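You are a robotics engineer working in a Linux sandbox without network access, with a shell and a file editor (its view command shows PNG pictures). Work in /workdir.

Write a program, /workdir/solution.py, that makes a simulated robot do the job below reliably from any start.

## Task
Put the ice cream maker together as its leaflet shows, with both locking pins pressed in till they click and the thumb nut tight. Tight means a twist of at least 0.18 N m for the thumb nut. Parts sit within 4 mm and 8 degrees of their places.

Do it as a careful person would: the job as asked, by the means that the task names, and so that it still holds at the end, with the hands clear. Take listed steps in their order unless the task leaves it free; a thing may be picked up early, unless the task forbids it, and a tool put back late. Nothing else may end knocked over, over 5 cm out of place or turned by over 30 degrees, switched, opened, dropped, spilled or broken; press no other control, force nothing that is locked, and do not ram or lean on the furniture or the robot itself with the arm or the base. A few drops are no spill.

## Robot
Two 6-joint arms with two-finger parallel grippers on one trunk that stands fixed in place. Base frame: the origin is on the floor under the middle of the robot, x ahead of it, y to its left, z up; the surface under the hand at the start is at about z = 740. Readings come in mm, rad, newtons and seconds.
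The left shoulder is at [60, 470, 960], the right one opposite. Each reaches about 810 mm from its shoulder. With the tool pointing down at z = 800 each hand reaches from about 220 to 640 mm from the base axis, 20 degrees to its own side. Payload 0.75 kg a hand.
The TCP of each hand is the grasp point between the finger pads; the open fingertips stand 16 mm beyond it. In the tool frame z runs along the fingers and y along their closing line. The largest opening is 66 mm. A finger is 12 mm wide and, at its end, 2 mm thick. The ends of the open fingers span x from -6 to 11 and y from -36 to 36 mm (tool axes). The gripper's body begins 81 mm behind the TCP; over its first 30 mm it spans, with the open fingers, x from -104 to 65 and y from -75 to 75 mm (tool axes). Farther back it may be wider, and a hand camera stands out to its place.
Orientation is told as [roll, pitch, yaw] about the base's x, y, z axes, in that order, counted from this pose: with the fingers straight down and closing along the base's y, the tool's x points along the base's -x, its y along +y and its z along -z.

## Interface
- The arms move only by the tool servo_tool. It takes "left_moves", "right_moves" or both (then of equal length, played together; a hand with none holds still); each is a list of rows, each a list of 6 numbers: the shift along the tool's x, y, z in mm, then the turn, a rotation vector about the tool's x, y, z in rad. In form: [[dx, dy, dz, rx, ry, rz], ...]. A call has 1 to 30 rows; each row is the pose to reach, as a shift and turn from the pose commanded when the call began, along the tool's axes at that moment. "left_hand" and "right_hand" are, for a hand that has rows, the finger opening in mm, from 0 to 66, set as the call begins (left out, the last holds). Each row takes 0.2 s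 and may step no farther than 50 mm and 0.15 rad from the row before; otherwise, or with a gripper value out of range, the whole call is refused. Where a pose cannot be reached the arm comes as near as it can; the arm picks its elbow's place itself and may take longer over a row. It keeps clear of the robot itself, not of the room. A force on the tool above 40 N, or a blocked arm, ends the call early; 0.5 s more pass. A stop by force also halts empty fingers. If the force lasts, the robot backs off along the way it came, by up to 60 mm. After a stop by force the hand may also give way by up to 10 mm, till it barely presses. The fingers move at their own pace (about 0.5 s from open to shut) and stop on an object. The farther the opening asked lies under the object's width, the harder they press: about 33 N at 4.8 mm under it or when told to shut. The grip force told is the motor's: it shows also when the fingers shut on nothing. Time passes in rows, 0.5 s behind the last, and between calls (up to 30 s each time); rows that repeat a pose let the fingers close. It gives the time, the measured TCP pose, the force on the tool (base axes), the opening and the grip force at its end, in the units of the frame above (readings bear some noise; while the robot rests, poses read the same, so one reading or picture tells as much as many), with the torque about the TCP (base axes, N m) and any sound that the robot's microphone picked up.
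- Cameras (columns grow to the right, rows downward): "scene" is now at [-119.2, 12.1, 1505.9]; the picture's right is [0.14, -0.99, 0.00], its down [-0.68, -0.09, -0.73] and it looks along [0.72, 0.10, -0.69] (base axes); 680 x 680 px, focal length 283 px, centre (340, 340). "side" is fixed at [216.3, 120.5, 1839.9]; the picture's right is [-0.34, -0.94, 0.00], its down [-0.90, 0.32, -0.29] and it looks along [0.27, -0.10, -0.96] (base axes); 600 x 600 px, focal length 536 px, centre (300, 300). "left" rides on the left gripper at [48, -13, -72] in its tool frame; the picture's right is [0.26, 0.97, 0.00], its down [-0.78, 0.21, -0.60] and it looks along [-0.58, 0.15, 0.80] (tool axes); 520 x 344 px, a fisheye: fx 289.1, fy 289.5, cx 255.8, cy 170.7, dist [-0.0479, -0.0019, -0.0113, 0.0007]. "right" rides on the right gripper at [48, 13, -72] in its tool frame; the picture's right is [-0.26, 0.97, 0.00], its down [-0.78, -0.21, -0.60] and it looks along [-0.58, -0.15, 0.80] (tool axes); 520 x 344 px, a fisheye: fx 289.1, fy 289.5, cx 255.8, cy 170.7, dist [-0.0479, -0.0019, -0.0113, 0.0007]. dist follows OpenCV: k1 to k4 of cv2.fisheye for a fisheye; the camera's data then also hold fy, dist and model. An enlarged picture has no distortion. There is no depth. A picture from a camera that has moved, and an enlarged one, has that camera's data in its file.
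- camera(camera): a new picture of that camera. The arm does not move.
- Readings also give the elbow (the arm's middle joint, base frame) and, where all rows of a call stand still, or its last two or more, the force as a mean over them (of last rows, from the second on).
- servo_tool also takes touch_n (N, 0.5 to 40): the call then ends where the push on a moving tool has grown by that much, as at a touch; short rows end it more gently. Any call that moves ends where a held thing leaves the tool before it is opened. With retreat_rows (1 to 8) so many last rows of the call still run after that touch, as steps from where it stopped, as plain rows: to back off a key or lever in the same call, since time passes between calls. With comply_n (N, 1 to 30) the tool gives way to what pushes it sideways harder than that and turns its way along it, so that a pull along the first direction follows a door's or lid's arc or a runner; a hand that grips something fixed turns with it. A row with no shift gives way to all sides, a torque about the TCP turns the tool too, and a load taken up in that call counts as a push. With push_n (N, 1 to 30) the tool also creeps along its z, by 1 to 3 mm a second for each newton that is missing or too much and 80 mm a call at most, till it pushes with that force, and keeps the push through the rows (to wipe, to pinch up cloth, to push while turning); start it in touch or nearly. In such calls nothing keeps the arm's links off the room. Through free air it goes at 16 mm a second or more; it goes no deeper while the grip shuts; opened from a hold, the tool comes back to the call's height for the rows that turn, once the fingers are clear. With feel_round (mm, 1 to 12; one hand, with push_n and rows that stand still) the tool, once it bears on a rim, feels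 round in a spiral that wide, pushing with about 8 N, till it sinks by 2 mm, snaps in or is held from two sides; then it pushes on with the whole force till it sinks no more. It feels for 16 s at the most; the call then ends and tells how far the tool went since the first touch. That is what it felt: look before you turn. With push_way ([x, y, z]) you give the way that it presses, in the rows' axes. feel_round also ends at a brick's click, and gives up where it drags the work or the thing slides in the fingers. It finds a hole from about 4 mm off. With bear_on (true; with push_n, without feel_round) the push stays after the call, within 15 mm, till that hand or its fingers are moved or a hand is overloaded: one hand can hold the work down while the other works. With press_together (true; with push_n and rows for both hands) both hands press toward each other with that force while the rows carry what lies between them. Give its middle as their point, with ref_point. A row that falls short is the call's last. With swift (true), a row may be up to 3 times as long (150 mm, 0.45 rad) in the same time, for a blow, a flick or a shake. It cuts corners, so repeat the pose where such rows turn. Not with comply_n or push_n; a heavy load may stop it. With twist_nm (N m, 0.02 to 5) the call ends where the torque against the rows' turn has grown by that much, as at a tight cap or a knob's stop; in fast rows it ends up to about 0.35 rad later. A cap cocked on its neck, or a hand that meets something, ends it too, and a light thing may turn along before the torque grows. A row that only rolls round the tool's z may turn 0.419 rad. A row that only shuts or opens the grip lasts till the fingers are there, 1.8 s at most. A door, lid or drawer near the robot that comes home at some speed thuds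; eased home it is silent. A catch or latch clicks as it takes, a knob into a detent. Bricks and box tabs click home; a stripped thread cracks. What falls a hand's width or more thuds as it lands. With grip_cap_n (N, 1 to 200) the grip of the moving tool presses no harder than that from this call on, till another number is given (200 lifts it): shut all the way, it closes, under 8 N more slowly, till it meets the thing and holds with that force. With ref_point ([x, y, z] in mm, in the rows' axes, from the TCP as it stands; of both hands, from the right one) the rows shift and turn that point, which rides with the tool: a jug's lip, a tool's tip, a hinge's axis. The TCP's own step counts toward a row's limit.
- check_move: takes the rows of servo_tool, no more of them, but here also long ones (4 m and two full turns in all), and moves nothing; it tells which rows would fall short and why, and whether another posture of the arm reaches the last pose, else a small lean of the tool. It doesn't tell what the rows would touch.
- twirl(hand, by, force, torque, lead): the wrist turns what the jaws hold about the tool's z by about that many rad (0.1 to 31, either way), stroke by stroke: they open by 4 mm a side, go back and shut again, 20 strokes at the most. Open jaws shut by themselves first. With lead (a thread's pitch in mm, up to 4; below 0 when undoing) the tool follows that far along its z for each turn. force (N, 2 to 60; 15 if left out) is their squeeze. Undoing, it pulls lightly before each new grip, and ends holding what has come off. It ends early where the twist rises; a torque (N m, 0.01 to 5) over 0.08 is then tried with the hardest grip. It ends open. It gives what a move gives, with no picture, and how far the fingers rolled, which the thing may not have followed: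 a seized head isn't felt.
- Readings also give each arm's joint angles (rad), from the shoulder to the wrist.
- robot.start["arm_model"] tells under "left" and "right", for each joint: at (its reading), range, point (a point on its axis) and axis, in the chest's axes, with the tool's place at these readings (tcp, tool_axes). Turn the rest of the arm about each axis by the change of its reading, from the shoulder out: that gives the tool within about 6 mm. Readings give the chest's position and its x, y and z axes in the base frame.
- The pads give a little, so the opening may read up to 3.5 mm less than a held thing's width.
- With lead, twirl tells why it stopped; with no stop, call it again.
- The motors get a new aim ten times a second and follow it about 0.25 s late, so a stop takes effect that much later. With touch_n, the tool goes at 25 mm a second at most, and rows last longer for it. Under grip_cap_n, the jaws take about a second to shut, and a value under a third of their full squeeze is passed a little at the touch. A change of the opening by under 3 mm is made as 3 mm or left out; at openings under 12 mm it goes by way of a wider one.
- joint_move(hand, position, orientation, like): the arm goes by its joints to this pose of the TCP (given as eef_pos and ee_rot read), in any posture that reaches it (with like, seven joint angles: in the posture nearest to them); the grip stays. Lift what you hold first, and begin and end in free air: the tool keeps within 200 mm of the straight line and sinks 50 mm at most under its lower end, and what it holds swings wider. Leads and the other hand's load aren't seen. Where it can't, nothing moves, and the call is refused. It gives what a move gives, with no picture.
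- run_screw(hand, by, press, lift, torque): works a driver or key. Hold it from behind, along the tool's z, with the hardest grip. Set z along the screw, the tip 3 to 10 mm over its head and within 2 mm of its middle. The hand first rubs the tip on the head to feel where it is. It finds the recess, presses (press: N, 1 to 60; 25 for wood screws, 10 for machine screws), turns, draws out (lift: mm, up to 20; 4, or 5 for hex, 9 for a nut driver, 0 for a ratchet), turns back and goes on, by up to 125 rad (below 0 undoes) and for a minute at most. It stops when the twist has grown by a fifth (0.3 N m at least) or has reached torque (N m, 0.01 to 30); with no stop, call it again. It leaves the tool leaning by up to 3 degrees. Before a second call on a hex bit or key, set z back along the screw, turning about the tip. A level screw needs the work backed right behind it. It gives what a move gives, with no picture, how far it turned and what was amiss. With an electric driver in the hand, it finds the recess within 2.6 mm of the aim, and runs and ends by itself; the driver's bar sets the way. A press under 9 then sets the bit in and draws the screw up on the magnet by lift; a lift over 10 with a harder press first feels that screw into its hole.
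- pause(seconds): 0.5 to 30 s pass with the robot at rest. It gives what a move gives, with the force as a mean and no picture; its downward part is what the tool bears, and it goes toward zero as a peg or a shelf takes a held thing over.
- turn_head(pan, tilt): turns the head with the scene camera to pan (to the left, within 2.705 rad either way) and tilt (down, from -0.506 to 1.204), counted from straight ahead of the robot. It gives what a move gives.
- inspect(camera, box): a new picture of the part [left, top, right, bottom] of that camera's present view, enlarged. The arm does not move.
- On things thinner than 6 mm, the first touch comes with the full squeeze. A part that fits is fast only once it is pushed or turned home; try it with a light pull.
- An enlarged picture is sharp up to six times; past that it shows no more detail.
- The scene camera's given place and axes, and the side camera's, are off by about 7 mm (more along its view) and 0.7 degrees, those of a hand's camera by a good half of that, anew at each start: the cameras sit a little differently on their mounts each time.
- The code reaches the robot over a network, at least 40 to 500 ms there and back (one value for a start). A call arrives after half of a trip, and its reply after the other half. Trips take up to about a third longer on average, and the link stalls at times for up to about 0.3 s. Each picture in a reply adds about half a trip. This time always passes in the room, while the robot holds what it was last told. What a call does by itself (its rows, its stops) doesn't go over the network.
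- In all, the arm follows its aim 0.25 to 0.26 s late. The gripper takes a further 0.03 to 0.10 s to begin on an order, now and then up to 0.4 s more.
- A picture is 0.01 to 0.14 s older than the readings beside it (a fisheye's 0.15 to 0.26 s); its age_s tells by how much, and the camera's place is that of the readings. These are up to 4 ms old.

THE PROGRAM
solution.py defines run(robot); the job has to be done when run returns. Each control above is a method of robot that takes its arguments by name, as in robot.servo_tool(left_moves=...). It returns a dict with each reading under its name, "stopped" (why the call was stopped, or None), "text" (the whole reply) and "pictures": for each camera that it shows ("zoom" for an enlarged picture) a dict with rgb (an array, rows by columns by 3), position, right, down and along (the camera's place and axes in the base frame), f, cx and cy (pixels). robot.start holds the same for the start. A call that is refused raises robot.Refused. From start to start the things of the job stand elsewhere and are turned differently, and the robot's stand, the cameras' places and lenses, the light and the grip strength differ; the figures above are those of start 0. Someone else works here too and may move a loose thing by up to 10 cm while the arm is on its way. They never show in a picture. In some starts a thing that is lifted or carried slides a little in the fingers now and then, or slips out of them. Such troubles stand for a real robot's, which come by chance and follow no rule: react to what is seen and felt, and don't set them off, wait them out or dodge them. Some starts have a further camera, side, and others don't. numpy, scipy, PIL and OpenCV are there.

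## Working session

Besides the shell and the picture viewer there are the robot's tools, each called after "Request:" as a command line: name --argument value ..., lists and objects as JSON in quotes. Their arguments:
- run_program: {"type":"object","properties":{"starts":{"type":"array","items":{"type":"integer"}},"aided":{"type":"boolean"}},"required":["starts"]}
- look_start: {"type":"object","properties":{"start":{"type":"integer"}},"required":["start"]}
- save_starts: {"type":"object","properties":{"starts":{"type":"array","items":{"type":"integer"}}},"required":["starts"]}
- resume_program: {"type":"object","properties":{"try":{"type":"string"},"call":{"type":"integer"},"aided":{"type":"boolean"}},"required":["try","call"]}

Start 0 reads:
clock: 0.0
left_eef_pos: [306.8, 177.4, 1121.7]
left_ee_rot: [0.007, 0.005, 0.0]
left_ft_force: [0.2, 0.7, -1.2]
left_ft_torque: [-0.02, -0.01, -0.01]
left_gripper_width: 66.1
left_grip_force: 0.0
left_joint angles: [0.871, 0.112, 0.0, 1.223, 0.0, 1.815, 0.869]
left_elbow: [120.0, 399.0, 1251.0]
right_eef_pos: [273.6, -96.7, 1080.8]
right_ee_rot: [-0.011, 0.005, -0.002]
right_ft_force: [-0.7, -0.9, -1.0]
right_ft_torque: [0.07, -0.03, 0.0]
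right_gripper_width: 66.1
right_grip_force: 0.1
right_joint angles: [1.051, 0.265, 0.0, 1.15, 0.002, 1.738, 1.051]
right_elbow: [128.1, -352.0, 1234.1]
chest position: [-0.1, -0.1, 959.9]
chest axes: [[1.0, -0.0004, 0.0], [0.0004, 1.0, 0.0], [0.0, 0.0, 1.0]]
head pan, tilt: [0.136, 0.756]
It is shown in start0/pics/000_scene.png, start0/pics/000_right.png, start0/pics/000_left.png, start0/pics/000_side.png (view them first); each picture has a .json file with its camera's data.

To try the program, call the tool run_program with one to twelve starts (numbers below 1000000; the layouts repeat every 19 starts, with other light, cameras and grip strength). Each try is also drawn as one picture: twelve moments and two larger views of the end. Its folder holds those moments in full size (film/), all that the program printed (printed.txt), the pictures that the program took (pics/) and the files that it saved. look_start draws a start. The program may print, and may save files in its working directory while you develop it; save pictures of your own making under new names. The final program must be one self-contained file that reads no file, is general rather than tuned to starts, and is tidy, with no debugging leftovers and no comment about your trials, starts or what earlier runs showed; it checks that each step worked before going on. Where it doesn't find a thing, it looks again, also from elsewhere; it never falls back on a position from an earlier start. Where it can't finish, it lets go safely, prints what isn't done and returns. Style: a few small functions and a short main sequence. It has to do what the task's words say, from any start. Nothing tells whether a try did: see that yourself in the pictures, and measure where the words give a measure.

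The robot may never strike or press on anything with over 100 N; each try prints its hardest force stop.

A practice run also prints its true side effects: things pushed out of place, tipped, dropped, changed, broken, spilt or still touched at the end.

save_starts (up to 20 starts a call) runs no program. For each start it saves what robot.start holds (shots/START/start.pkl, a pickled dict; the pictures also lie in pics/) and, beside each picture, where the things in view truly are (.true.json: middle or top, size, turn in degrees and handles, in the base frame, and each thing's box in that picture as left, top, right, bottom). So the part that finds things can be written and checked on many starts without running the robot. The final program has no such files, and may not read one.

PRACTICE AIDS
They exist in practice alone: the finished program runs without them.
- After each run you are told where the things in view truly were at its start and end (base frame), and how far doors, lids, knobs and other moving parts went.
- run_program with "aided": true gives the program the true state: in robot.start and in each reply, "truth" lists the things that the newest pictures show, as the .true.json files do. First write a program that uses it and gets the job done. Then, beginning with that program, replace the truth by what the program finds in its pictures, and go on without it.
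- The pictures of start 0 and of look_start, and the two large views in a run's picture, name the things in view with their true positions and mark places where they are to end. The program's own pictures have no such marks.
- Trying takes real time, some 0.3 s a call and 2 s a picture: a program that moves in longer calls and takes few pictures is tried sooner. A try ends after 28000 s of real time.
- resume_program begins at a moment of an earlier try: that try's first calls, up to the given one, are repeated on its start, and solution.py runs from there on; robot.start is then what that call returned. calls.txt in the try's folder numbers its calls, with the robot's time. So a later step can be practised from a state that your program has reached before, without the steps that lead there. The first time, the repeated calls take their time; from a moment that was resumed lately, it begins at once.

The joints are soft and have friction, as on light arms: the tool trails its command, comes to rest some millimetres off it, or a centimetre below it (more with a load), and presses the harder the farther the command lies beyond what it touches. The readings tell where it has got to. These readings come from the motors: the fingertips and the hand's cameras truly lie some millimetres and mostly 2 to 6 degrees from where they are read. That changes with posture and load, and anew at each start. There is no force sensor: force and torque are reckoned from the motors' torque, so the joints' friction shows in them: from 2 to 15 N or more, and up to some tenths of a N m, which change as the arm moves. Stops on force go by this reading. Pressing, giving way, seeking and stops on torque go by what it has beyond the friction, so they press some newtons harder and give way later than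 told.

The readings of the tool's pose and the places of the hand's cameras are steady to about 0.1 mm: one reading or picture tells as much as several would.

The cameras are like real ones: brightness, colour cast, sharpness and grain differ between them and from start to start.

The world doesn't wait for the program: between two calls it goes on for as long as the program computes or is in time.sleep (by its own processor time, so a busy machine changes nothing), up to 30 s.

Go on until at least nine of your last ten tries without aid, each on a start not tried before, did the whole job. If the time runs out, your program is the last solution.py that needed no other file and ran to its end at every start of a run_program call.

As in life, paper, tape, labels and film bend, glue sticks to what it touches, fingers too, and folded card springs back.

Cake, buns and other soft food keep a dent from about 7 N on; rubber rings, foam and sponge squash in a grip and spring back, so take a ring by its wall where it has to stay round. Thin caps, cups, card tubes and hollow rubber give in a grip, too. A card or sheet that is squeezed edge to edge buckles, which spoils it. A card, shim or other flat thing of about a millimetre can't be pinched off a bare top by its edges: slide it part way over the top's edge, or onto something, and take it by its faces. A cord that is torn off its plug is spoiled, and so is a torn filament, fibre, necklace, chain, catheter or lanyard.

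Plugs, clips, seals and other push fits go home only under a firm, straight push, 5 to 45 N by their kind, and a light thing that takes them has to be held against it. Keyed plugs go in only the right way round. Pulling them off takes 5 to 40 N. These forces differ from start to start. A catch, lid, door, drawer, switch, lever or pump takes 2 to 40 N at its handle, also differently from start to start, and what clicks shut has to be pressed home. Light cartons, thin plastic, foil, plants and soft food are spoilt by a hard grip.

```bash
cd /workdir; ls -laR . | head -60; cat start0/pics/*.json; nproc; free -g; python3 --version
```

```text
.:
total 16
drwxr-xr-x  4 agent agent 4096 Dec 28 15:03 .
drwxr-xr-x 22 root  root  4096 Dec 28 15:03 ..
drwxr-xr-x  2 agent agent 4096 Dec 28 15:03 pics
drwxr-xr-x  3 agent agent 4096 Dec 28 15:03 start0

./pics:
total 8
drwxr-xr-x 2 agent agent 4096 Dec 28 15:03 .
drwxr-xr-x 4 agent agent 4096 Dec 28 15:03 ..

./start0:
total 12
drwxr-xr-x 3 agent agent 4096 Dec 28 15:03 .
drwxr-xr-x 4 agent agent 4096 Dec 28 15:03 ..
drwxr-xr-x 2 agent agent 4096 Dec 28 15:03 pics

./start0/pics:
total 1808
drwxr-xr-x 2 agent agent   4096 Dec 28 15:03 .
drwxr-xr-x 3 agent agent   4096 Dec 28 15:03 ..
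-rw-r--r-- 1 agent agent    273 Jan  1  1970 000_left.json
-rw-r--r-- 1 agent agent 291175 Jan  1  1970 000_left.png
-rw-r--r-- 1 agent agent    275 Jan  1  1970 000_right.json
-rw-r--r-- 1 agent agent 287387 Jan  1  1970 000_right.png
-rw-r--r-- 1 agent agent    195 Jan  1  1970 000_scene.json
-rw-r--r-- 1 agent agent 687757 Jan  1  1970 000_scene.png
-rw-r--r-- 1 agent agent    196 Jan  1  1970 000_side.json
-rw-r--r-- 1 agent agent 552037 Jan  1  1970 000_side.png
{"position": [259.0, 163.3, 1194.4], "right": [-0.2561, 0.9666, 0.0075], "down": [0.779, 0.2017, 0.5936], "along": [0.5723, 0.1579, -0.8047], "f": 289.1, "cx": 255.8, "cy": 170.7, "fy": 289.5, "dist": [-0.0479, -0.0019, -0.0113, 0.0007], "model": "fisheye", "age_s": 0.199}{"position": [225.7, -83.1, 1153.6], "right": [0.2571, 0.9663, -0.0117], "down": [0.7795, -0.2002, 0.5935], "along": [0.5712, -0.1618, -0.8047], "f": 289.1, "cx": 255.8, "cy": 170.7, "fy": 289.5, "dist": [-0.0479, -0.0019, -0.0113, 0.0007], "model": "fisheye", "age_s": 0.22}{"position": [-119.2, 12.1, 1505.9], "right": [0.1358, -0.9907, 0.0], "down": [-0.6789, -0.093, -0.7284], "along": [0.7216, 0.0989, -0.6852], "f": 283.0, "cx": 340.0, "cy": 340.0, "age_s": 0.034}{"position": [216.3, 120.5, 1839.9], "right": [-0.3371, -0.9415, 0.0], "down": [-0.9008, 0.3226, -0.2907], "along": [0.2737, -0.098, -0.9568], "f": 536.0, "cx": 300.0, "cy": 300.0, "age_s": 0.057}2
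               total        used        free      shared  buff/cache   available
Mem:               3           0           3           0           0           3
Swap:              0           0           0
Python 3.13.15
```

View /workdir/start0/pics/000_scene.png

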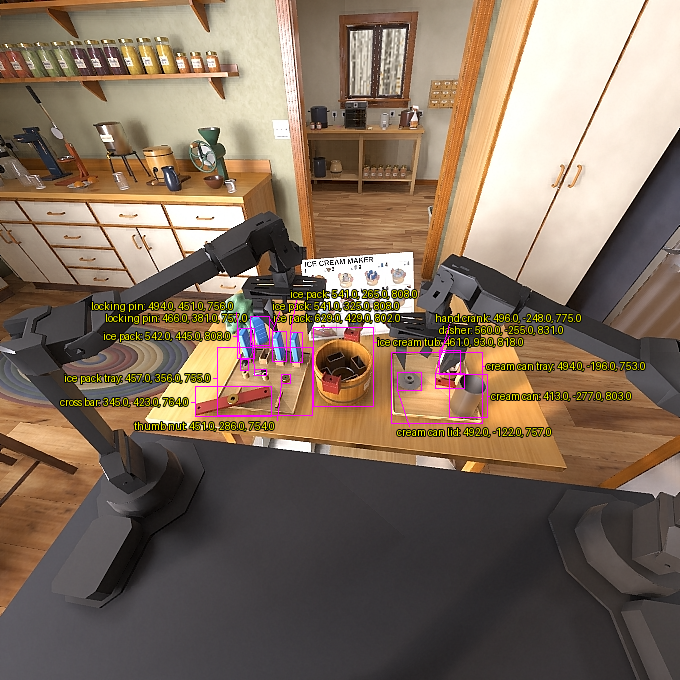

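View /workdir/start0/pics/000_right.png

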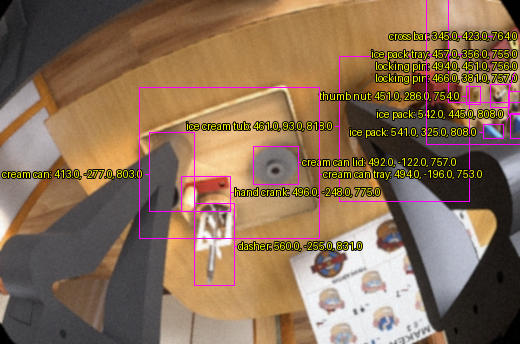

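View /workdir/start0/pics/000_left.png

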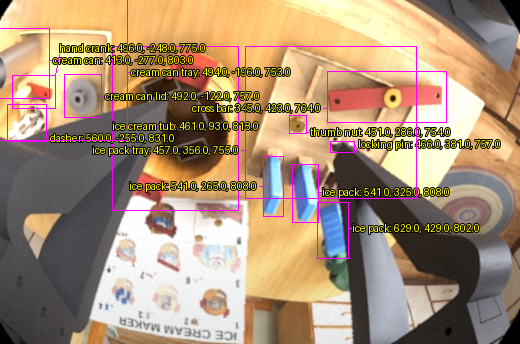

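View /workdir/start0/pics/000_side.png

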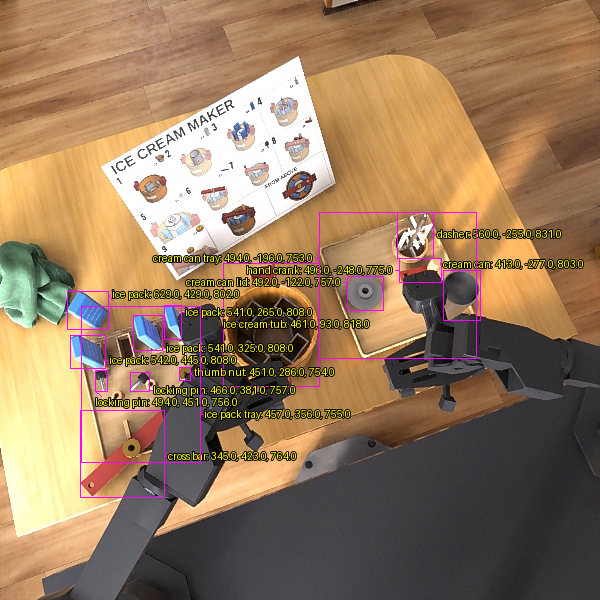

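Request:
save_starts --starts '[0,1,2,3,4,5,6,7,8,9,10,11,12,13,14,15,16,17,18]'

```text
shots/0: start.pkl, pics/000_scene.true.json, pics/000_right.true.json, pics/000_left.true.json, pics/000_side.true.json
shots/1: start.pkl, pics/000_scene.true.json, pics/000_right.true.json, pics/000_left.true.json, pics/000_side.true.json
shots/2: start.pkl, pics/000_scene.true.json, pics/000_right.true.json, pics/000_left.true.json, pics/000_side.true.json
shots/3: start.pkl, pics/000_scene.true.json, pics/000_right.true.json, pics/000_left.true.json, pics/000_side.true.json
shots/4: start.pkl, pics/000_scene.true.json, pics/000_right.true.json, pics/000_left.true.json, pics/000_side.true.json
shots/5: start.pkl, pics/000_scene.true.json, pics/000_right.true.json, pics/000_left.true.json, pics/000_side.true.json
shots/6: start.pkl, pics/000_scene.true.json, pics/000_right.true.json, pics/000_left.true.json, pics/000_side.true.json
shots/7: start.pkl, pics/000_scene.true.json, pics/000_right.true.json, pics/000_left.true.json, pics/000_side.true.json
shots/8: start.pkl, pics/000_scene.true.json, pics/000_right.true.json, pics/000_left.true.json, pics/000_side.true.json
shots/9: start.pkl, pics/000_scene.true.json, pics/000_right.true.json, pics/000_left.true.json, pics/000_side.true.json
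shots/10: start.pkl, pics/000_scene.true.json, pics/000_right.true.json, pics/000_left.true.json, pics/000_side.true.json
shots/11: start.pkl, pics/000_scene.true.json, pics/000_right.true.json, pics/000_left.true.json, pics/000_side.true.json
shots/12: start.pkl, pics/000_scene.true.json, pics/000_right.true.json, pics/000_left.true.json, pics/000_side.true.json
shots/13: start.pkl, pics/000_scene.true.json, pics/000_right.true.json, pics/000_left.true.json, pics/000_side.true.json
shots/14: start.pkl, pics/000_scene.true.json, pics/000_right.true.json, pics/000_left.true.json, pics/000_side.true.json
shots/15: start.pkl, pics/000_scene.true.json, pics/000_right.true.json, pics/000_left.true.json, pics/000_side.true.json
shots/16: start.pkl, pics/000_scene.true.json, pics/000_right.true.json, pics/000_left.true.json, pics/000_side.true.json
shots/17: start.pkl, pics/000_scene.true.json, pics/000_right.true.json, pics/000_left.true.json, pics/000_side.true.json
shots/18: start.pkl, pics/000_scene.true.json, pics/000_right.true.json, pics/000_left.true.json, pics/000_side.true.json
```

```bash
cd /workdir; ls shots shots/0 shots/0/pics; cat shots/0/pics/*scene*.true.json; python3 -c "
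import pickle
s=pickle.load(open('shots/0/start.pkl','rb'))
for k,v in s.items():
    if k!='pictures': print(k,':',v)
"; pip list 2>/dev/null; which gcc g++ cc
```

```text
shots:
0
1
10
11
12
13
14
15
16
17
18
2
3
4
5
6
7
8
9

shots/0:
pics
start.pkl

shots/0/pics:
000_left.json
000_left.png
000_left.true.json
000_right.json
000_right.png
000_right.true.json
000_scene.json
000_scene.png
000_scene.true.json
000_side.json
000_side.png
000_side.true.json
{"time_s": 0.0, "things": [{"name": "ice cream tub", "centre": [461.0, 93.0, 818.0], "size": [226.0, 180.0, 156.0], "yaw": -11.0, "tilt": 0, "foot_top_z": [740.0, 896.0], "box": [313, 327, 373, 406]}, {"name": "ice pack", "centre": [542.0, 445.0, 808.0], "size": [46.0, 20.0, 125.0], "yaw": 0.0, "tilt": 0, "foot_top_z": [746.0, 871.0], "box": [237, 328, 254, 358]}, {"name": "ice pack", "centre": [629.0, 429.0, 802.0], "size": [46.0, 20.0, 125.0], "yaw": -45.0, "tilt": 0, "foot_top_z": [740.0, 865.0], "box": [250, 316, 269, 345]}, {"name": "ice pack", "centre": [541.0, 325.0, 808.0], "size": [46.0, 20.0, 125.0], "yaw": 0.0, "tilt": 0, "foot_top_z": [746.0, 871.0], "box": [272, 331, 286, 361]}, {"name": "ice pack", "centre": [541.0, 265.0, 808.0], "size": [46.0, 20.0, 125.0], "yaw": 0.0, "tilt": 0, "foot_top_z": [746.0, 871.0], "box": [290, 332, 302, 362]}, {"name": "cream can", "centre": [413.0, -277.0, 803.0], "size": [72.0, 72.0, 115.0], "yaw": 59.0, "tilt": 0, "foot_top_z": [746.0, 861.0], "box": [449, 374, 487, 417]}, {"name": "dasher", "centre": [560.0, -255.0, 831.0], "size": [64.0, 64.0, 171.0], "yaw": -89.0, "tilt": 0, "foot_top_z": [746.0, 917.0], "box": [439, 350, 460, 374]}, {"name": "cream can lid", "centre": [492.0, -122.0, 757.0], "size": [76.0, 76.0, 22.0], "yaw": 22.0, "tilt": 0, "foot_top_z": [746.0, 768.0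], "box": [397, 372, 421, 390]}, {"name": "cross bar", "centre": [345.0, 423.0, 764.0], "size": [224.0, 35.0, 18.0], "yaw": 114.0, "tilt": 9, "foot_top_z": [752.0, 775.0], "box": [195, 386, 271, 416]}, {"name": "hand crank", "centre": [496.0, -248.0, 775.0], "size": [80.0, 23.0, 58.0], "yaw": -96.0, "tilt": 0, "foot_top_z": [746.0, 804.0], "box": [435, 373, 464, 388]}, {"name": "locking pin", "centre": [466.0, 381.0, 757.0], "size": [21.0, 21.0, 42.0], "yaw": 26.0, "tilt": 90, "foot_top_z": [743.0, 770.0], "box": [254, 369, 266, 375]}, {"name": "locking pin", "centre": [494.0, 451.0, 756.0], "size": [21.0, 21.0, 42.0], "yaw": 90.0, "tilt": 90, "foot_top_z": [744.0, 769.0], "box": [240, 359, 248, 370]}, {"name": "thumb nut", "centre": [451.0, 286.0, 754.0], "size": [27.0, 26.0, 17.0], "yaw": 180.0, "tilt": 0, "foot_top_z": [746.0, 763.0], "box": [281, 374, 290, 383]}, {"name": "cream can tray", "centre": [494.0, -196.0, 753.0], "size": [260.0, 260.0, 26.0], "yaw": -89.0, "tilt": 0, "foot_top_z": [740.0, 766.0], "box": [391, 352, 482, 423]}, {"name": "ice pack tray", "centre": [457.0, 356.0, 755.0], "size": [260.0, 260.0, 31.0], "yaw": -90.0, "tilt": 0, "foot_top_z": [740.0, 771.0], "box": [217, 347, 312, 415]}]}stopped : None
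text : clock: 0.0
left_eef_pos: [306.8, 177.4, 1121.7]
left_ee_rot: [0.007, 0.005, 0.0]
left_ft_force: [0.2, 0.7, -1.2]
left_ft_torque: [-0.02, -0.01, -0.01]
left_gripper_width: 66.1
left_grip_force: 0.0
left_joint angles: [0.871, 0.112, 0.0, 1.223, 0.0, 1.815, 0.869]
left_elbow: [120.0, 399.0, 1251.0]
right_eef_pos: [273.6, -96.7, 1080.8]
right_ee_rot: [-0.011, 0.005, -0.002]
right_ft_force: [-0.7, -0.9, -1.0]
right_ft_torque: [0.07, -0.03, 0.0]
right_gripper_width: 66.1
right_grip_force: 0.1
right_joint angles: [1.051, 0.265, 0.0, 1.15, 0.002, 1.738, 1.051]
right_elbow: [128.1, -352.0, 1234.1]
chest position: [-0.1, -0.1, 959.9]
chest axes: [[1.0, -0.0004, 0.0], [0.0004, 1.0, 0.0], [0.0, 0.0, 1.0]]
head pan, tilt: [0.136, 0.756]
clock : 0.0
left_eef_pos : [306.8, 177.4, 1121.7]
left_ee_rot : [0.007, 0.005, 0.0]
left_ft_force : [0.2, 0.7, -1.2]
left_ft_torque : [-0.02, -0.01, -0.01]
left_gripper_width : 66.1
left_grip_force : 0.0
left_joint angles : [0.871, 0.112, 0.0, 1.223, 0.0, 1.815, 0.869]
left_elbow : [120.0, 399.0, 1251.0]
right_eef_pos : [273.6, -96.7, 1080.8]
right_ee_rot : [-0.011, 0.005, -0.002]
right_ft_force : [-0.7, -0.9, -1.0]
right_ft_torque : [0.07, -0.03, 0.0]
right_gripper_width : 66.1
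right_grip_force : 0.1
right_joint angles : [1.051, 0.265, 0.0, 1.15, 0.002, 1.738, 1.051]
right_elbow : [128.1, -352.0, 1234.1]
chest position : [-0.1, -0.1, 959.9]
chest axes : [[1.0, -0.0004, 0.0], [0.0004, 1.0, 0.0], [0.0, 0.0, 1.0]]
head pan, tilt : [0.136, 0.756]
arm_model : {'left': {'at': [0.87022, 0.1117, 0.0, 1.2233, -0.00052, 1.81532, 0.86987], 'range': [[-3.05433, 3.05433], [-1.81514, 1.22173], [0.0, 0.0], [0.03491, 3.10669], [-3.05433, 3.05433], [-1.8326, 2.19911], [-3.05433, 3.05433]], 'point': [[60.0, 470.0, -48.0], [60.0, 470.0, 0.0], [60.0, 470.0, 0.0], [119.7, 399.2, 291.5], [245.1, 250.5, 338.2], [307.8, 176.2, 361.6], [307.2, 176.9, 256.8]], 'axis': [[0.0, 0.0, -1.0], [0.7645, 0.6446, 0.0], [0.0, 0.0, 0.0], [0.7645, 0.6446, 0.0], [-0.6268, 0.7433, -0.2337], [0.7644, 0.6447, 0.0005], [0.0053, -0.007, 1.0]], 'slides': [False, False, False, False, False, False, False], 'tcp': [306.8, 177.6, 161.8], 'tool_axes': [[-1.0, -0.0005, 0.0045], [-0.0005, 1.0, 0.007], [-0.0045, 0.007, -1.0]]}, 'right': {'at': [1.05069, 0.26546, 0.0, 1.14965, 0.00122, 1.73852, 1.05104], 'range': [[-3.05433, 3.05433], [-1.81514, 1.22173], [0.0, 0.0], [0.03491, 3.10669], [-3.05433, 3.05433], [-1.8326, 2.19911], [-3.05433, 3.05433]], 'point': [[60.0, -470.0, -48.1], [60.0, -470.0, 0.0], [60.0, -470.0, 0.0], [127.7, -351.8, 273.9], [225.9, -180.4, 304.9], [275.0, -94.7, 320.4], [274.2, -95.7, 215.7]], 'axis': [[0.0, 0.0, 1.0], [-0.8678, 0.497, 0.0], [0.0, 0.0, 0.0], [-0.8678, 0.497, 0.0], [0.491, 0.8572, 0.1551], [-0.8678, 0.4968, 0.0011], [-0.0069, -0.0098, -0.9999]], 'slides': [False, False, False, False, False, False, False], 'tcp': [273.7, -96.6, 120.7], 'tool_axes': [[-1.0, 0.0009, 0.0061], [0.0009, 1.0, -0.0098], [-0.0061, -0.0098, -0.9999]]}}which: no gcc in (/usr/local/sbin:/usr/local/bin:/usr/sbin:/usr/bin:/sbin:/bin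)
which: no g++ in (/usr/local/sbin:/usr/local/bin:/usr/sbin:/usr/bin:/sbin:/bin)
which: no cc in (/usr/local/sbin:/usr/local/bin:/usr/sbin:/usr/bin:/sbin:/bin)
```

```bash
cd /workdir; cat > solution.py <<'EOF'
import numpy as np
from PIL import Image
def run(robot):
    r=robot.inspect(camera="side", box=[90,50,345,290])
    Image.fromarray(r["pictures"]["zoom"]["rgb"]).save("leaf.png")
    print(r["text"]); print({k:v for k,v in r["pictures"]["zoom"].items() if k!="rgb"}, r["pictures"]["zoom"]["rgb"].shape)
    for i,b in enumerate([[110,130,220,230],[200,90,320,190],[140,190,260,290],[230,130,340,240],[60,290,230,510],[210,270,330,390],[320,200,490,360]]):
        r=robot.inspect(camera="side", box=b)
        Image.fromarray(r["pictures"]["zoom"]["rgb"]).save(f"z{i}.png")
    r=robot.inspect(camera="scene", box=[295,245,420,345])
    Image.fromarray(r["pictures"]["zoom"]["rgb"]).save("leaf2.png")
    print(dir(robot))
EOF
python3 -c "
import sys,pkgutil
print([m.name for m in pkgutil.iter_modules() if 'site-packages' in str(m.module_finder)])
import cv2,scipy,numpy;print(cv2.__version__,scipy.__version__,numpy.__version__)"
python3 - <<'EOF'
import json,glob
for s in range(19):
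    seen={}
    for f in glob.glob(f'shots/{s}/pics/*.true.json'):
        for t in json.load(open(f))['things']:
            seen[(t['name'],tuple(t['centre']))]=t
    print('---',s)
    out=[]
    for k in sorted(seen):
        t=seen[k]
        out.append(f"{t['name'].replace('cream ','').replace('locking ','').replace('ice ','')}{[int(x) for x in t['centre']]}{[int(x) for x in t['size']] if s<5 else ''}y{t['yaw']:.0f}"+(f"t{t['tilt']}" if t['tilt'] else ''))
    print('; '.join(out).replace(', ',','))
EOF
```

```text
['OpenGL', 'PIL', 'absl', 'etils', 'fsspec', 'glfw', 'importlib_resources', 'mujoco', 'numpy', 'scipy', 'typing_extensions', 'zipp']
4.12.0 1.16.1 2.3.5
--- 0
can[413,-277,803][72,72,115]y59; can lid[492,-122,757][76,76,22]y22; can tray[494,-196,753][260,260,26]y-89; cross bar[345,423,764][224,35,18]y114t9; dasher[560,-255,831][64,64,171]y-89; hand crank[496,-248,775][80,23,58]y-96; tub[461,93,818][226,180,156]y-11; pack[541,265,808][46,20,125]y0; pack[541,325,808][46,20,125]y0; pack[542,445,808][46,20,125]y0; pack[629,429,802][46,20,125]y-45; pack tray[457,356,755][260,260,31]y-90; pin[466,381,757][21,21,42]y26t90; pin[494,451,756][21,21,42]y90t90; thumb nut[451,286,754][27,26,17]y180
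--- 1
can[489,-190,803][72,72,115]y-94; can lid[365,-176,757][76,76,22]y-94; can tray[420,-245,753][260,260,26]y-94; cross bar[358,399,764][224,35,18]y59t4; dasher[481,-310,831][64,64,171]y-94; hand crank[375,-307,775][80,23,58]y32; tub[488,38,818][226,180,156]y-166; pack[505,215,808][46,20,125]y0; pack[505,275,808][46,20,125]y0; pack[505,335,808][46,20,125]y0; pack[592,310,802][46,20,125]y-177; pack tray[420,305,755][260,260,31]y-90; pin[534,375,756][21,21,42]y47t90; pin[620,392,748][21,21,42]y49t77; thumb nut[415,235,754][27,26,17]y180
--- 2
can[485,-185,803][72,72,115]y-90; can lid[360,-180,757][76,76,22]y-90; can tray[420,-245,753][260,260,26]y-90; cross bar[335,305,765][224,35,18]y-90; dasher[485,-305,831][64,64,171]y-90; hand crank[388,-280,775][80,23,58]y-149; tub[450,27,818][226,180,156]y95; pack[456,228,808][46,20,125]y65; pack[505,275,808][46,20,125]y0; pack[598,310,802][46,20,125]y116; pack[603,387,802][46,20,125]y-43; pack tray[420,305,755][260,260,31]y-90; pin[268,299,748][21,21,42]y-158t77; pin[401,316,756][21,21,42]y115t90; thumb nut[396,252,754][27,26,17]y171
--- 3
can[482,-202,803][72,72,115]y2; can lid[385,-169,757][76,76,22]y-93; can tray[441,-237,753][260,260,26]y-93; cross bar[333,396,760][224,35,18]y-72t14; dasher[646,-259,825][64,64,171]y-128; hand crank[402,-316,775][80,23,58]y70; tub[500,34,818][226,180,156]y11; pack[431,318,808][46,20,125]y-105; pack[496,390,808][46,20,125]y99; pack[555,215,808][46,20,125]y0; pack[555,275,808][46,20,125]y0; pack tray[470,305,755][260,260,31]y-90; pin[475,322,757][21,21,42]y-123t90; pin[609,367,753][21,21,42]y-14t100; thumb nut[438,262,754][27,26,17]y91
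--- 4
can[488,-186,803][72,72,115]y32; can lid[363,-174,757][76,76,22]y-84; can tray[429,-232,753][260,260,26]y-84; cross bar[385,355,765][224,35,18]y-90; dasher[636,-277,825][64,64,171]y-104; hand crank[412,-288,775][80,23,58]y159; tub[488,56,818][226,180,156]y-174; pack[448,310,808][46,20,125]y25; pack[470,464,808][46,20,125]y-167; pack[555,265,808][46,20,125]y0; pack[653,375,802][46,20,125]y-146; pack tray[470,355,755][260,260,31]y-90; pin[503,333,756][21,21,42]y38t90; pin[559,325,767][21,21,42]y-97t14; thumb nut[553,211,751][27,26,17]y-68t40
--- 5
can[511,-144,803]y-94; can lid[370,-131,757]y137; can tray[442,-199,753]y-94; cross bar[320,397,765]y-109; dasher[503,-264,831]y-94; hand crank[397,-261,775]y-15; tub[509,84,818]y-91; pack[495,261,808]y-3; pack[498,321,808]y-3; pack[506,441,808]y-3; pack[593,391,802]y31; pack tray[415,356,755]y-93; pin[397,398,756]y-144t90; pin[439,386,756]y-71t90; thumb nut[325,221,751]y-111t25
--- 6
can[535,-185,803]y-90; can lid[398,-161,757]y-25; can tray[470,-245,753]y-90; cross bar[354,398,764]y73t4; dasher[648,-318,825]y-124; hand crank[409,-334,775]y47; tub[518,45,818]y-1; pack[555,215,808]y0; pack[555,275,808]y0; pack[642,305,802]y9; pack[652,363,802]y-19; pin[448,402,757]y-1t90; pin[505,321,756]y-46t90; thumb nut[493,229,754]y3
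--- 7
can[594,-163,797]y-16; can lid[363,-128,757]y5; can tray[403,-219,753]y-87; cross bar[272,340,755]y90t21; dasher[472,-275,831]y-87; hand crank[356,-277,775]y50; tub[453,72,818]y-91; pack[393,395,808]y-8; pack[505,265,808]y0; pack[505,325,808]y0; pack[573,444,802]y100; pack tray[420,355,755]y-90; pin[375,344,756]y36t90; pin[445,409,756]y93t90; thumb nut[424,311,754]y57
--- 8
can[485,-285,803]y-90; can lid[363,-267,757]y-38; can tray[420,-345,753]y-90; cross bar[335,205,765]y-90; dasher[597,-330,825]y15; hand crank[331,-411,775]y87; tub[416,-70,818]y-91; pack[407,175,808]y-179; pack[417,225,808]y179; pack[505,175,808]y0; pack[592,275,802]y178; pack tray[420,205,755]y-90; pin[415,315,756]y27t90; pin[604,202,748]y135t77; thumb nut[503,346,751]y-13t27
--- 9
can[450,-286,803]y174; can lid[342,-232,757]y-96; can tray[394,-303,753]y-96; cross bar[279,313,756]y90t28; dasher[452,-370,831]y-96; hand crank[311,-309,775]y-32; tub[424,-16,818]y-90; pack[386,349,808]y-94; pack[440,194,808]y65; pack[505,225,808]y0; pack[605,312,802]y-33; pack tray[420,255,755]y-90; pin[343,291,756]y-149t90; pin[448,271,757]y119t90; thumb nut[391,185,754]y86
--- 10
can[505,-211,803]y-79; can lid[363,-190,757]y-86; can tray[428,-251,753]y-86; cross bar[377,416,763]y-100t4; dasher[497,-306,831]y-86; hand crank[409,-301,775]y-48; tub[526,28,818]y84; pack[542,213,808]y-5; pack[547,272,808]y-5; pack[553,332,808]y-5; pack[657,342,802]y166; pin[438,330,756]y2t90; pin[512,375,756]y68t90; thumb nut[482,261,754]y147
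--- 11
can[493,-175,803]y-87; can lid[368,-176,757]y-87; can tray[431,-238,753]y-87; cross bar[385,355,765]y-90; dasher[629,-149,825]y39; hand crank[418,-284,775]y55; tub[507,81,818]y-93; pack[428,456,808]y94; pack[555,265,808]y0; pack[555,325,808]y0; pack[555,385,808]y0; pack tray[470,355,755]y-90; pin[606,412,754]y8t104; pin[607,373,754]y19t101; thumb nut[477,281,754]y110
--- 12
can[557,-148,803]y-90; can lid[454,-123,757]y26; can tray[492,-208,753]y-90; cross bar[358,370,765]y-99; dasher[413,-285,831]y-180; hand crank[488,-242,775]y110; tub[444,79,818]y2; pack[483,382,808]y179; pack[542,312,808]y1; pack[543,252,808]y1; pack[640,445,802]y-122; pack tray[456,340,755]y-89; pin[483,428,756]y30t90; pin[630,353,748]y145t77; thumb nut[426,304,754]y-22
--- 13
can[457,-196,803]y-95; can lid[353,-156,757]y-36; can tray[387,-250,753]y-95; cross bar[294,377,762]y-88t15; dasher[594,-232,825]y-65; hand crank[336,-330,775]y-15; maker leaflet[745,59,873]y-91; tub[489,35,818]y169; pack[365,203,808]y141; pack[383,360,808]y51; pack[445,307,808]y-76; pack[505,275,808]y0; pack tray[420,305,755]y-90; pin[454,389,756]y-150t90; pin[595,318,749]y138t76; thumb nut[394,277,754]y87
--- 14
can[458,-240,803]y-93; can lid[301,-385,757]y84; can tray[390,-297,753]y-93; cross bar[335,255,765]y-90; dasher[579,-333,825]y-80; hand crank[348,-320,775]y171; maker leaflet[727,47,873]y-81; tub[444,-13,818]y-81; pack[403,291,808]y-177; pack[465,280,808]y-89; pack[505,165,808]y0; pack[505,225,808]y0; pack tray[420,255,755]y-90; pin[399,342,756]y-144t90; pin[585,338,748]y-84t77; thumb nut[281,119,751]y148t25
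--- 15
can[535,-185,803]y-90; can lid[410,-180,757]y-90; can tray[470,-245,753]y-90; cross bar[338,380,761]y-70t14; dasher[535,-305,831]y-90; hand crank[392,-272,775]y78; tub[476,23,818]y-87; pack[555,215,808]y0; pack[555,275,808]y0; pack[623,296,802]y66; pack[656,379,802]y167; pin[431,303,756]y136t90; pin[556,393,756]y-94t90; thumb nut[341,164,751]y23t25
--- 16
can[461,-209,803]y52; can lid[360,-180,757]y-90; can tray[420,-245,753]y-90; cross bar[335,305,765]y-90; dasher[485,-305,831]y-90; hand crank[337,-305,775]y92; tub[416,28,818]y157; pack[505,215,808]y0; pack[505,275,808]y0; pack[597,291,802]y36; pack[603,377,802]y-63; pack tray[420,305,755]y-90; pin[255,344,749]y-69t76; pin[288,367,756]y-177t110; thumb nut[430,265,754]y81
--- 17
can[588,-269,797]y138; can lid[359,-179,757]y-90; can tray[418,-244,753]y-90; cross bar[335,305,765]y-90; dasher[483,-304,831]y-90; hand crank[394,-295,775]y90; tub[399,23,818]y18; pack[461,405,808]y-105; pack[505,215,808]y0; pack[505,275,808]y0; pack[596,331,802]y52; pack tray[420,305,755]y-90; pin[218,372,751]y-161t90; pin[438,296,756]y150t90; thumb nut[415,235,754]y180
--- 18
can[589,-200,797]y-72; can lid[343,-167,757]y-95; can tray[398,-236,753]y-95; cross bar[335,305,765]y-90; dasher[458,-301,831]y-95; hand crank[369,-283,775]y-168; tub[424,48,818]y-11; pack[463,381,808]y127; pack[505,215,808]y0; pack[505,275,808]y0; pack[608,312,802]y155; pack tray[420,305,755]y-90; pin[401,393,756]y-123t90; pin[415,305,767]y180; thumb nut[442,244,754]y-42
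```

Request:
run_program --starts '[0]'

```text
start 0: the program ran to its end; ended at 4 s after 9 calls; force stops 0; side effects: none; picture: runs/002_start0/film.png
truly, at the start (base frame, mm): ice cream tub middle [461.0, 93.0, 818.0], turned -11.0 degrees; ice pack middle [542.0, 445.0, 808.0], turned 0.0 degrees; ice pack middle [629.0, 429.0, 802.0], turned -45.0 degrees; ice pack middle [541.0, 325.0, 808.0], turned 0.0 degrees; ice pack middle [541.0, 265.0, 808.0], turned 0.0 degrees; cream can middle [413.0, -277.0, 803.0], turned 59.0 degrees; dasher middle [560.0, -255.0, 831.0], turned -89.0 degrees; cream can lid middle [492.0, -122.0, 757.0], turned 22.0 degrees; cross bar middle [345.0, 423.0, 764.0], turned 114.0 degrees; hand crank middle [496.0, -248.0, 775.0], turned -96.0 degrees; locking pin middle [466.0, 381.0, 757.0], turned 26.0 degrees; locking pin middle [494.0, 451.0, 756.0], turned 90.0 degrees; thumb nut middle [451.0, 286.0, 754.0], turned 180.0 degrees; cream can tray middle [494.0, -196.0, 753.0], turned -89.0 degrees; ice pack tray middle [457.0, 356.0, 755.0], turned -90.0 degrees
truly, at the end (base frame, mm): ice cream tub middle [461.0, 93.0, 818.0], turned -11.0 degrees; ice pack middle [542.0, 445.0, 808.0], turned 0.0 degrees; ice pack middle [629.0, 429.0, 802.0], turned -45.0 degrees; ice pack middle [541.0, 325.0, 808.0], turned 0.0 degrees; ice pack middle [541.0, 265.0, 808.0], turned 0.0 degrees; cream can middle [413.0, -277.0, 803.0], turned 59.0 degrees; dasher middle [560.0, -255.0, 831.0], turned -89.0 degrees; cream can lid middle [492.0, -122.0, 757.0], turned 22.0 degrees; cross bar middle [345.0, 423.0, 764.0], turned 114.0 degrees; hand crank middle [496.0, -248.0, 775.0], turned -96.0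 degrees; locking pin middle [466.0, 381.0, 757.0], turned 26.0 degrees; locking pin middle [494.0, 451.0, 756.0], turned 90.0 degrees; thumb nut middle [451.0, 286.0, 754.0], turned 180.0 degrees; cream can tray middle [494.0, -196.0, 753.0], turned -89.0 degrees; ice pack tray middle [457.0, 356.0, 755.0], turned -90.0 degrees
2.35 times; it has an f, cx and cy of its own
{'position': array([ 216.3,  120.5, 1839.9]), 'right': array([-0.3371, -0.9415,  0.    ]), 'down': array([-0.9008,  0.3226, -0.2907]), 'along': array([ 0.2737, -0.098 , -0.9568]), 'f': 1261.1, 'cx': 494.1, 'cy': 605.9, 'age_s': 0.111} (600, 600, 3)
['Refused', '__class__', '__delattr__', '__dict__', '__dir__', '__doc__', '__eq__', '__firstlineno__', '__format__', '__ge__', '__getattr__', '__getattribute__', '__getstate__', '__gt__', '__hash__', '__init__', '__init_subclass__', '__le__', '__lt__', '__module__', '__ne__', '__new__', '__reduce__', '__reduce_ex__', '__repr__', '__setattr__', '__sizeof__', '__static_attributes__', '__str__', '__subclasshook__', '__weakref__', '_answer', '_n', 'start']
```

```bash
cd /workdir; ls runs/002_start0 runs/002_start0/*/; cat runs/002_start0/calls.txt; python3 - <<'EOF'
from PIL import Image
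import glob
d='runs/002_start0/'
fs=[glob.glob(d+'**/'+n,recursive=True)[0] for n in ['z0.png','z1.png','z2.png','z3.png']]
W=Image.new('RGB',(1200,1200))
for i,f in enumerate(fs): W.paste(Image.open(f),((i%2)*600,(i//2)*600))
W.save('/tmp/a.png')
EOF
```

```text
runs/002_start0:
calls.txt
film
film.png
leaf.png
leaf2.png
pics
printed.txt
solution.py
z0.png
z1.png
z2.png
z3.png
z4.png
z5.png
z6.png

runs/002_start0/film/:
00_0s.png
01_0s.png
02_0s.png
03_0s.png
04_0s.png
05_0s.png
06_4s.png
07_4s.png
08_4s.png
09_4s.png
10_4s.png
11_4s.png

runs/002_start0/pics/:
000_left.json
000_left.png
000_right.json
000_right.png
000_scene.json
000_scene.png
000_side.json
000_side.png
001_zoom.json
001_zoom.png
002_zoom.json
002_zoom.png
003_zoom.json
003_zoom.png
004_zoom.json
004_zoom.png
005_zoom.json
005_zoom.png
006_zoom.json
006_zoom.png
007_zoom.json
007_zoom.png
008_zoom.json
008_zoom.png
009_zoom.json
009_zoom.png
1 0.1 s inspect
2 0.6 s inspect
3 1.0 s inspect
4 1.4 s inspect
5 1.9 s inspect
6 2.3 s inspect
7 2.7 s inspect
8 3.2 s inspect
9 3.6 s inspect
```

View /tmp/a.png

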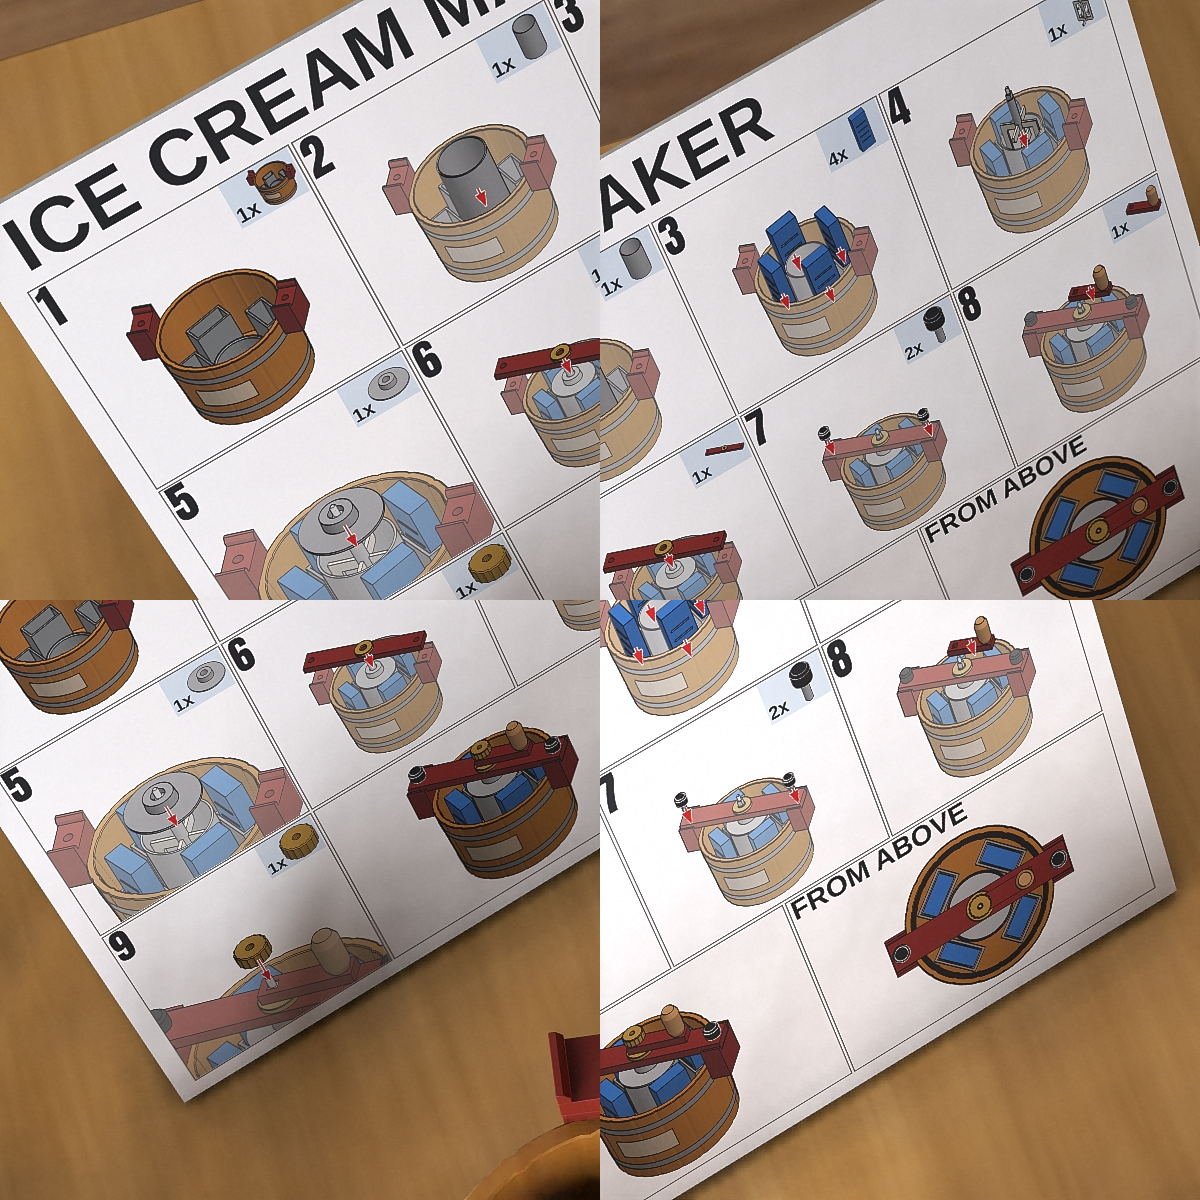

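View /workdir/runs/002_start0/film.png

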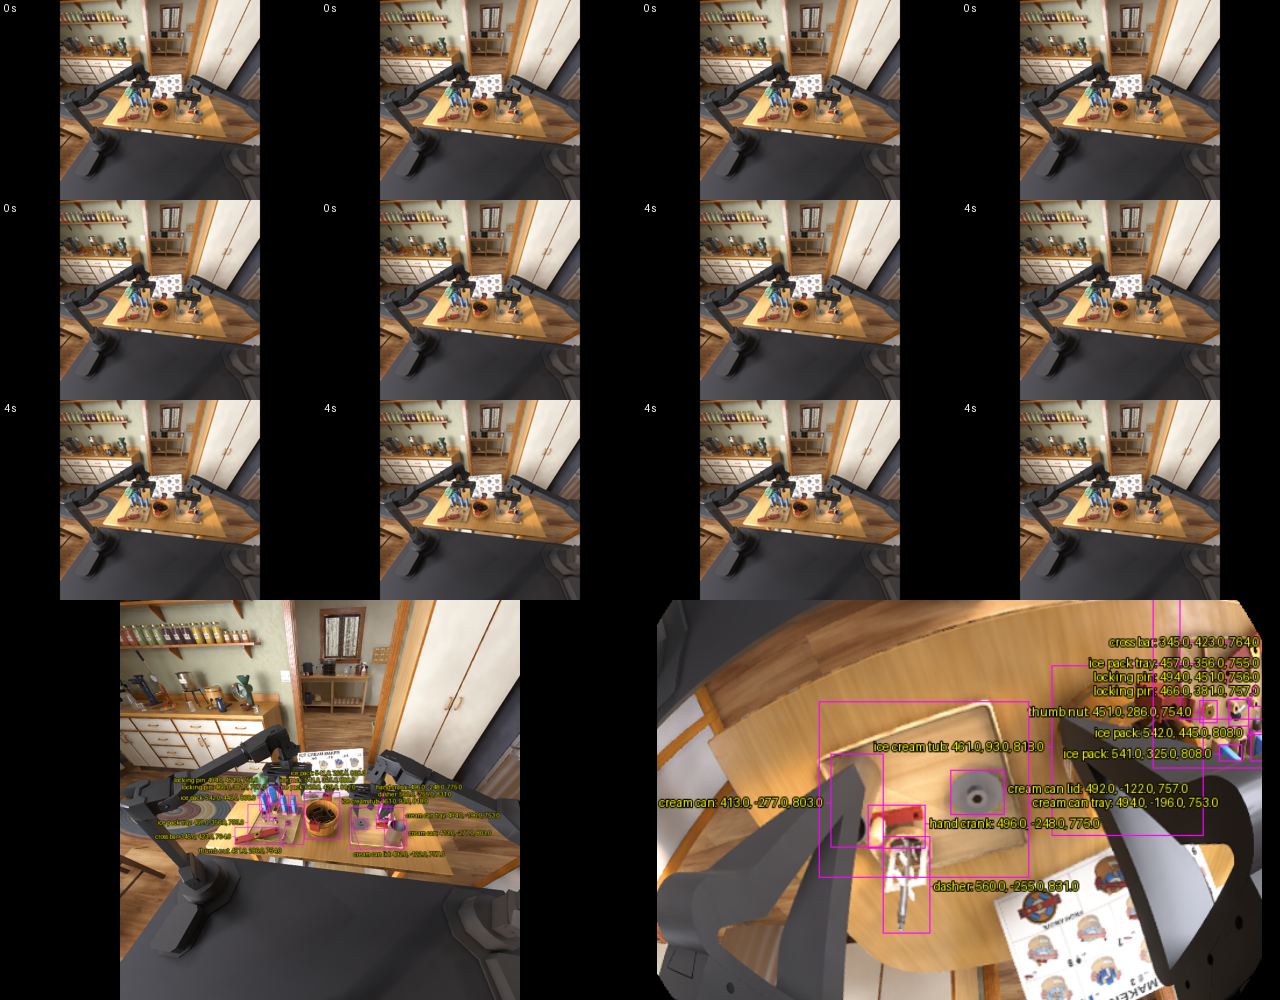

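```bash
cd /workdir; mkdir -p tools; cat > tools/mont.py <<'EOF'
import sys
from PIL import Image, ImageDraw
def mont(fs,out='/tmp/a.png',cols=2,w=600,labels=None):
    ims=[Image.open(f).convert('RGB') if isinstance(f,str) else (f if isinstance(f,Image.Image) else Image.fromarray(f)) for f in fs]
    ims=[im.resize((w,int(im.height*w/im.width)),Image.LANCZOS) for im in ims]
    rows=(len(ims)+cols-1)//cols
    hs=[max(im.height for im in ims[r*cols:(r+1)*cols]) for r in range(rows)]
    W=Image.new('RGB',(w*cols,sum(hs)))
    for i,im in enumerate(ims):
        if labels: ImageDraw.Draw(im).text((3,3),str(labels[i]),fill=(255,255,0),stroke_width=1,stroke_fill=(0,0,0))
        W.paste(im,((i%cols)*w,sum(hs[:i//cols])))
    W.save(out)
if __name__=='__main__':
    cols=int(sys.argv[1]);w=int(sys.argv[2]);fs=sys.argv[3:]
    mont(fs,cols=cols,w=w,labels=[f[-22:] for f in fs])
EOF
d=runs/002_start0; python3 tools/mont.py 2 600 $d/z4.png $d/z5.png $d/z6.png $d/leaf2.png
```

```text
(no output)
```

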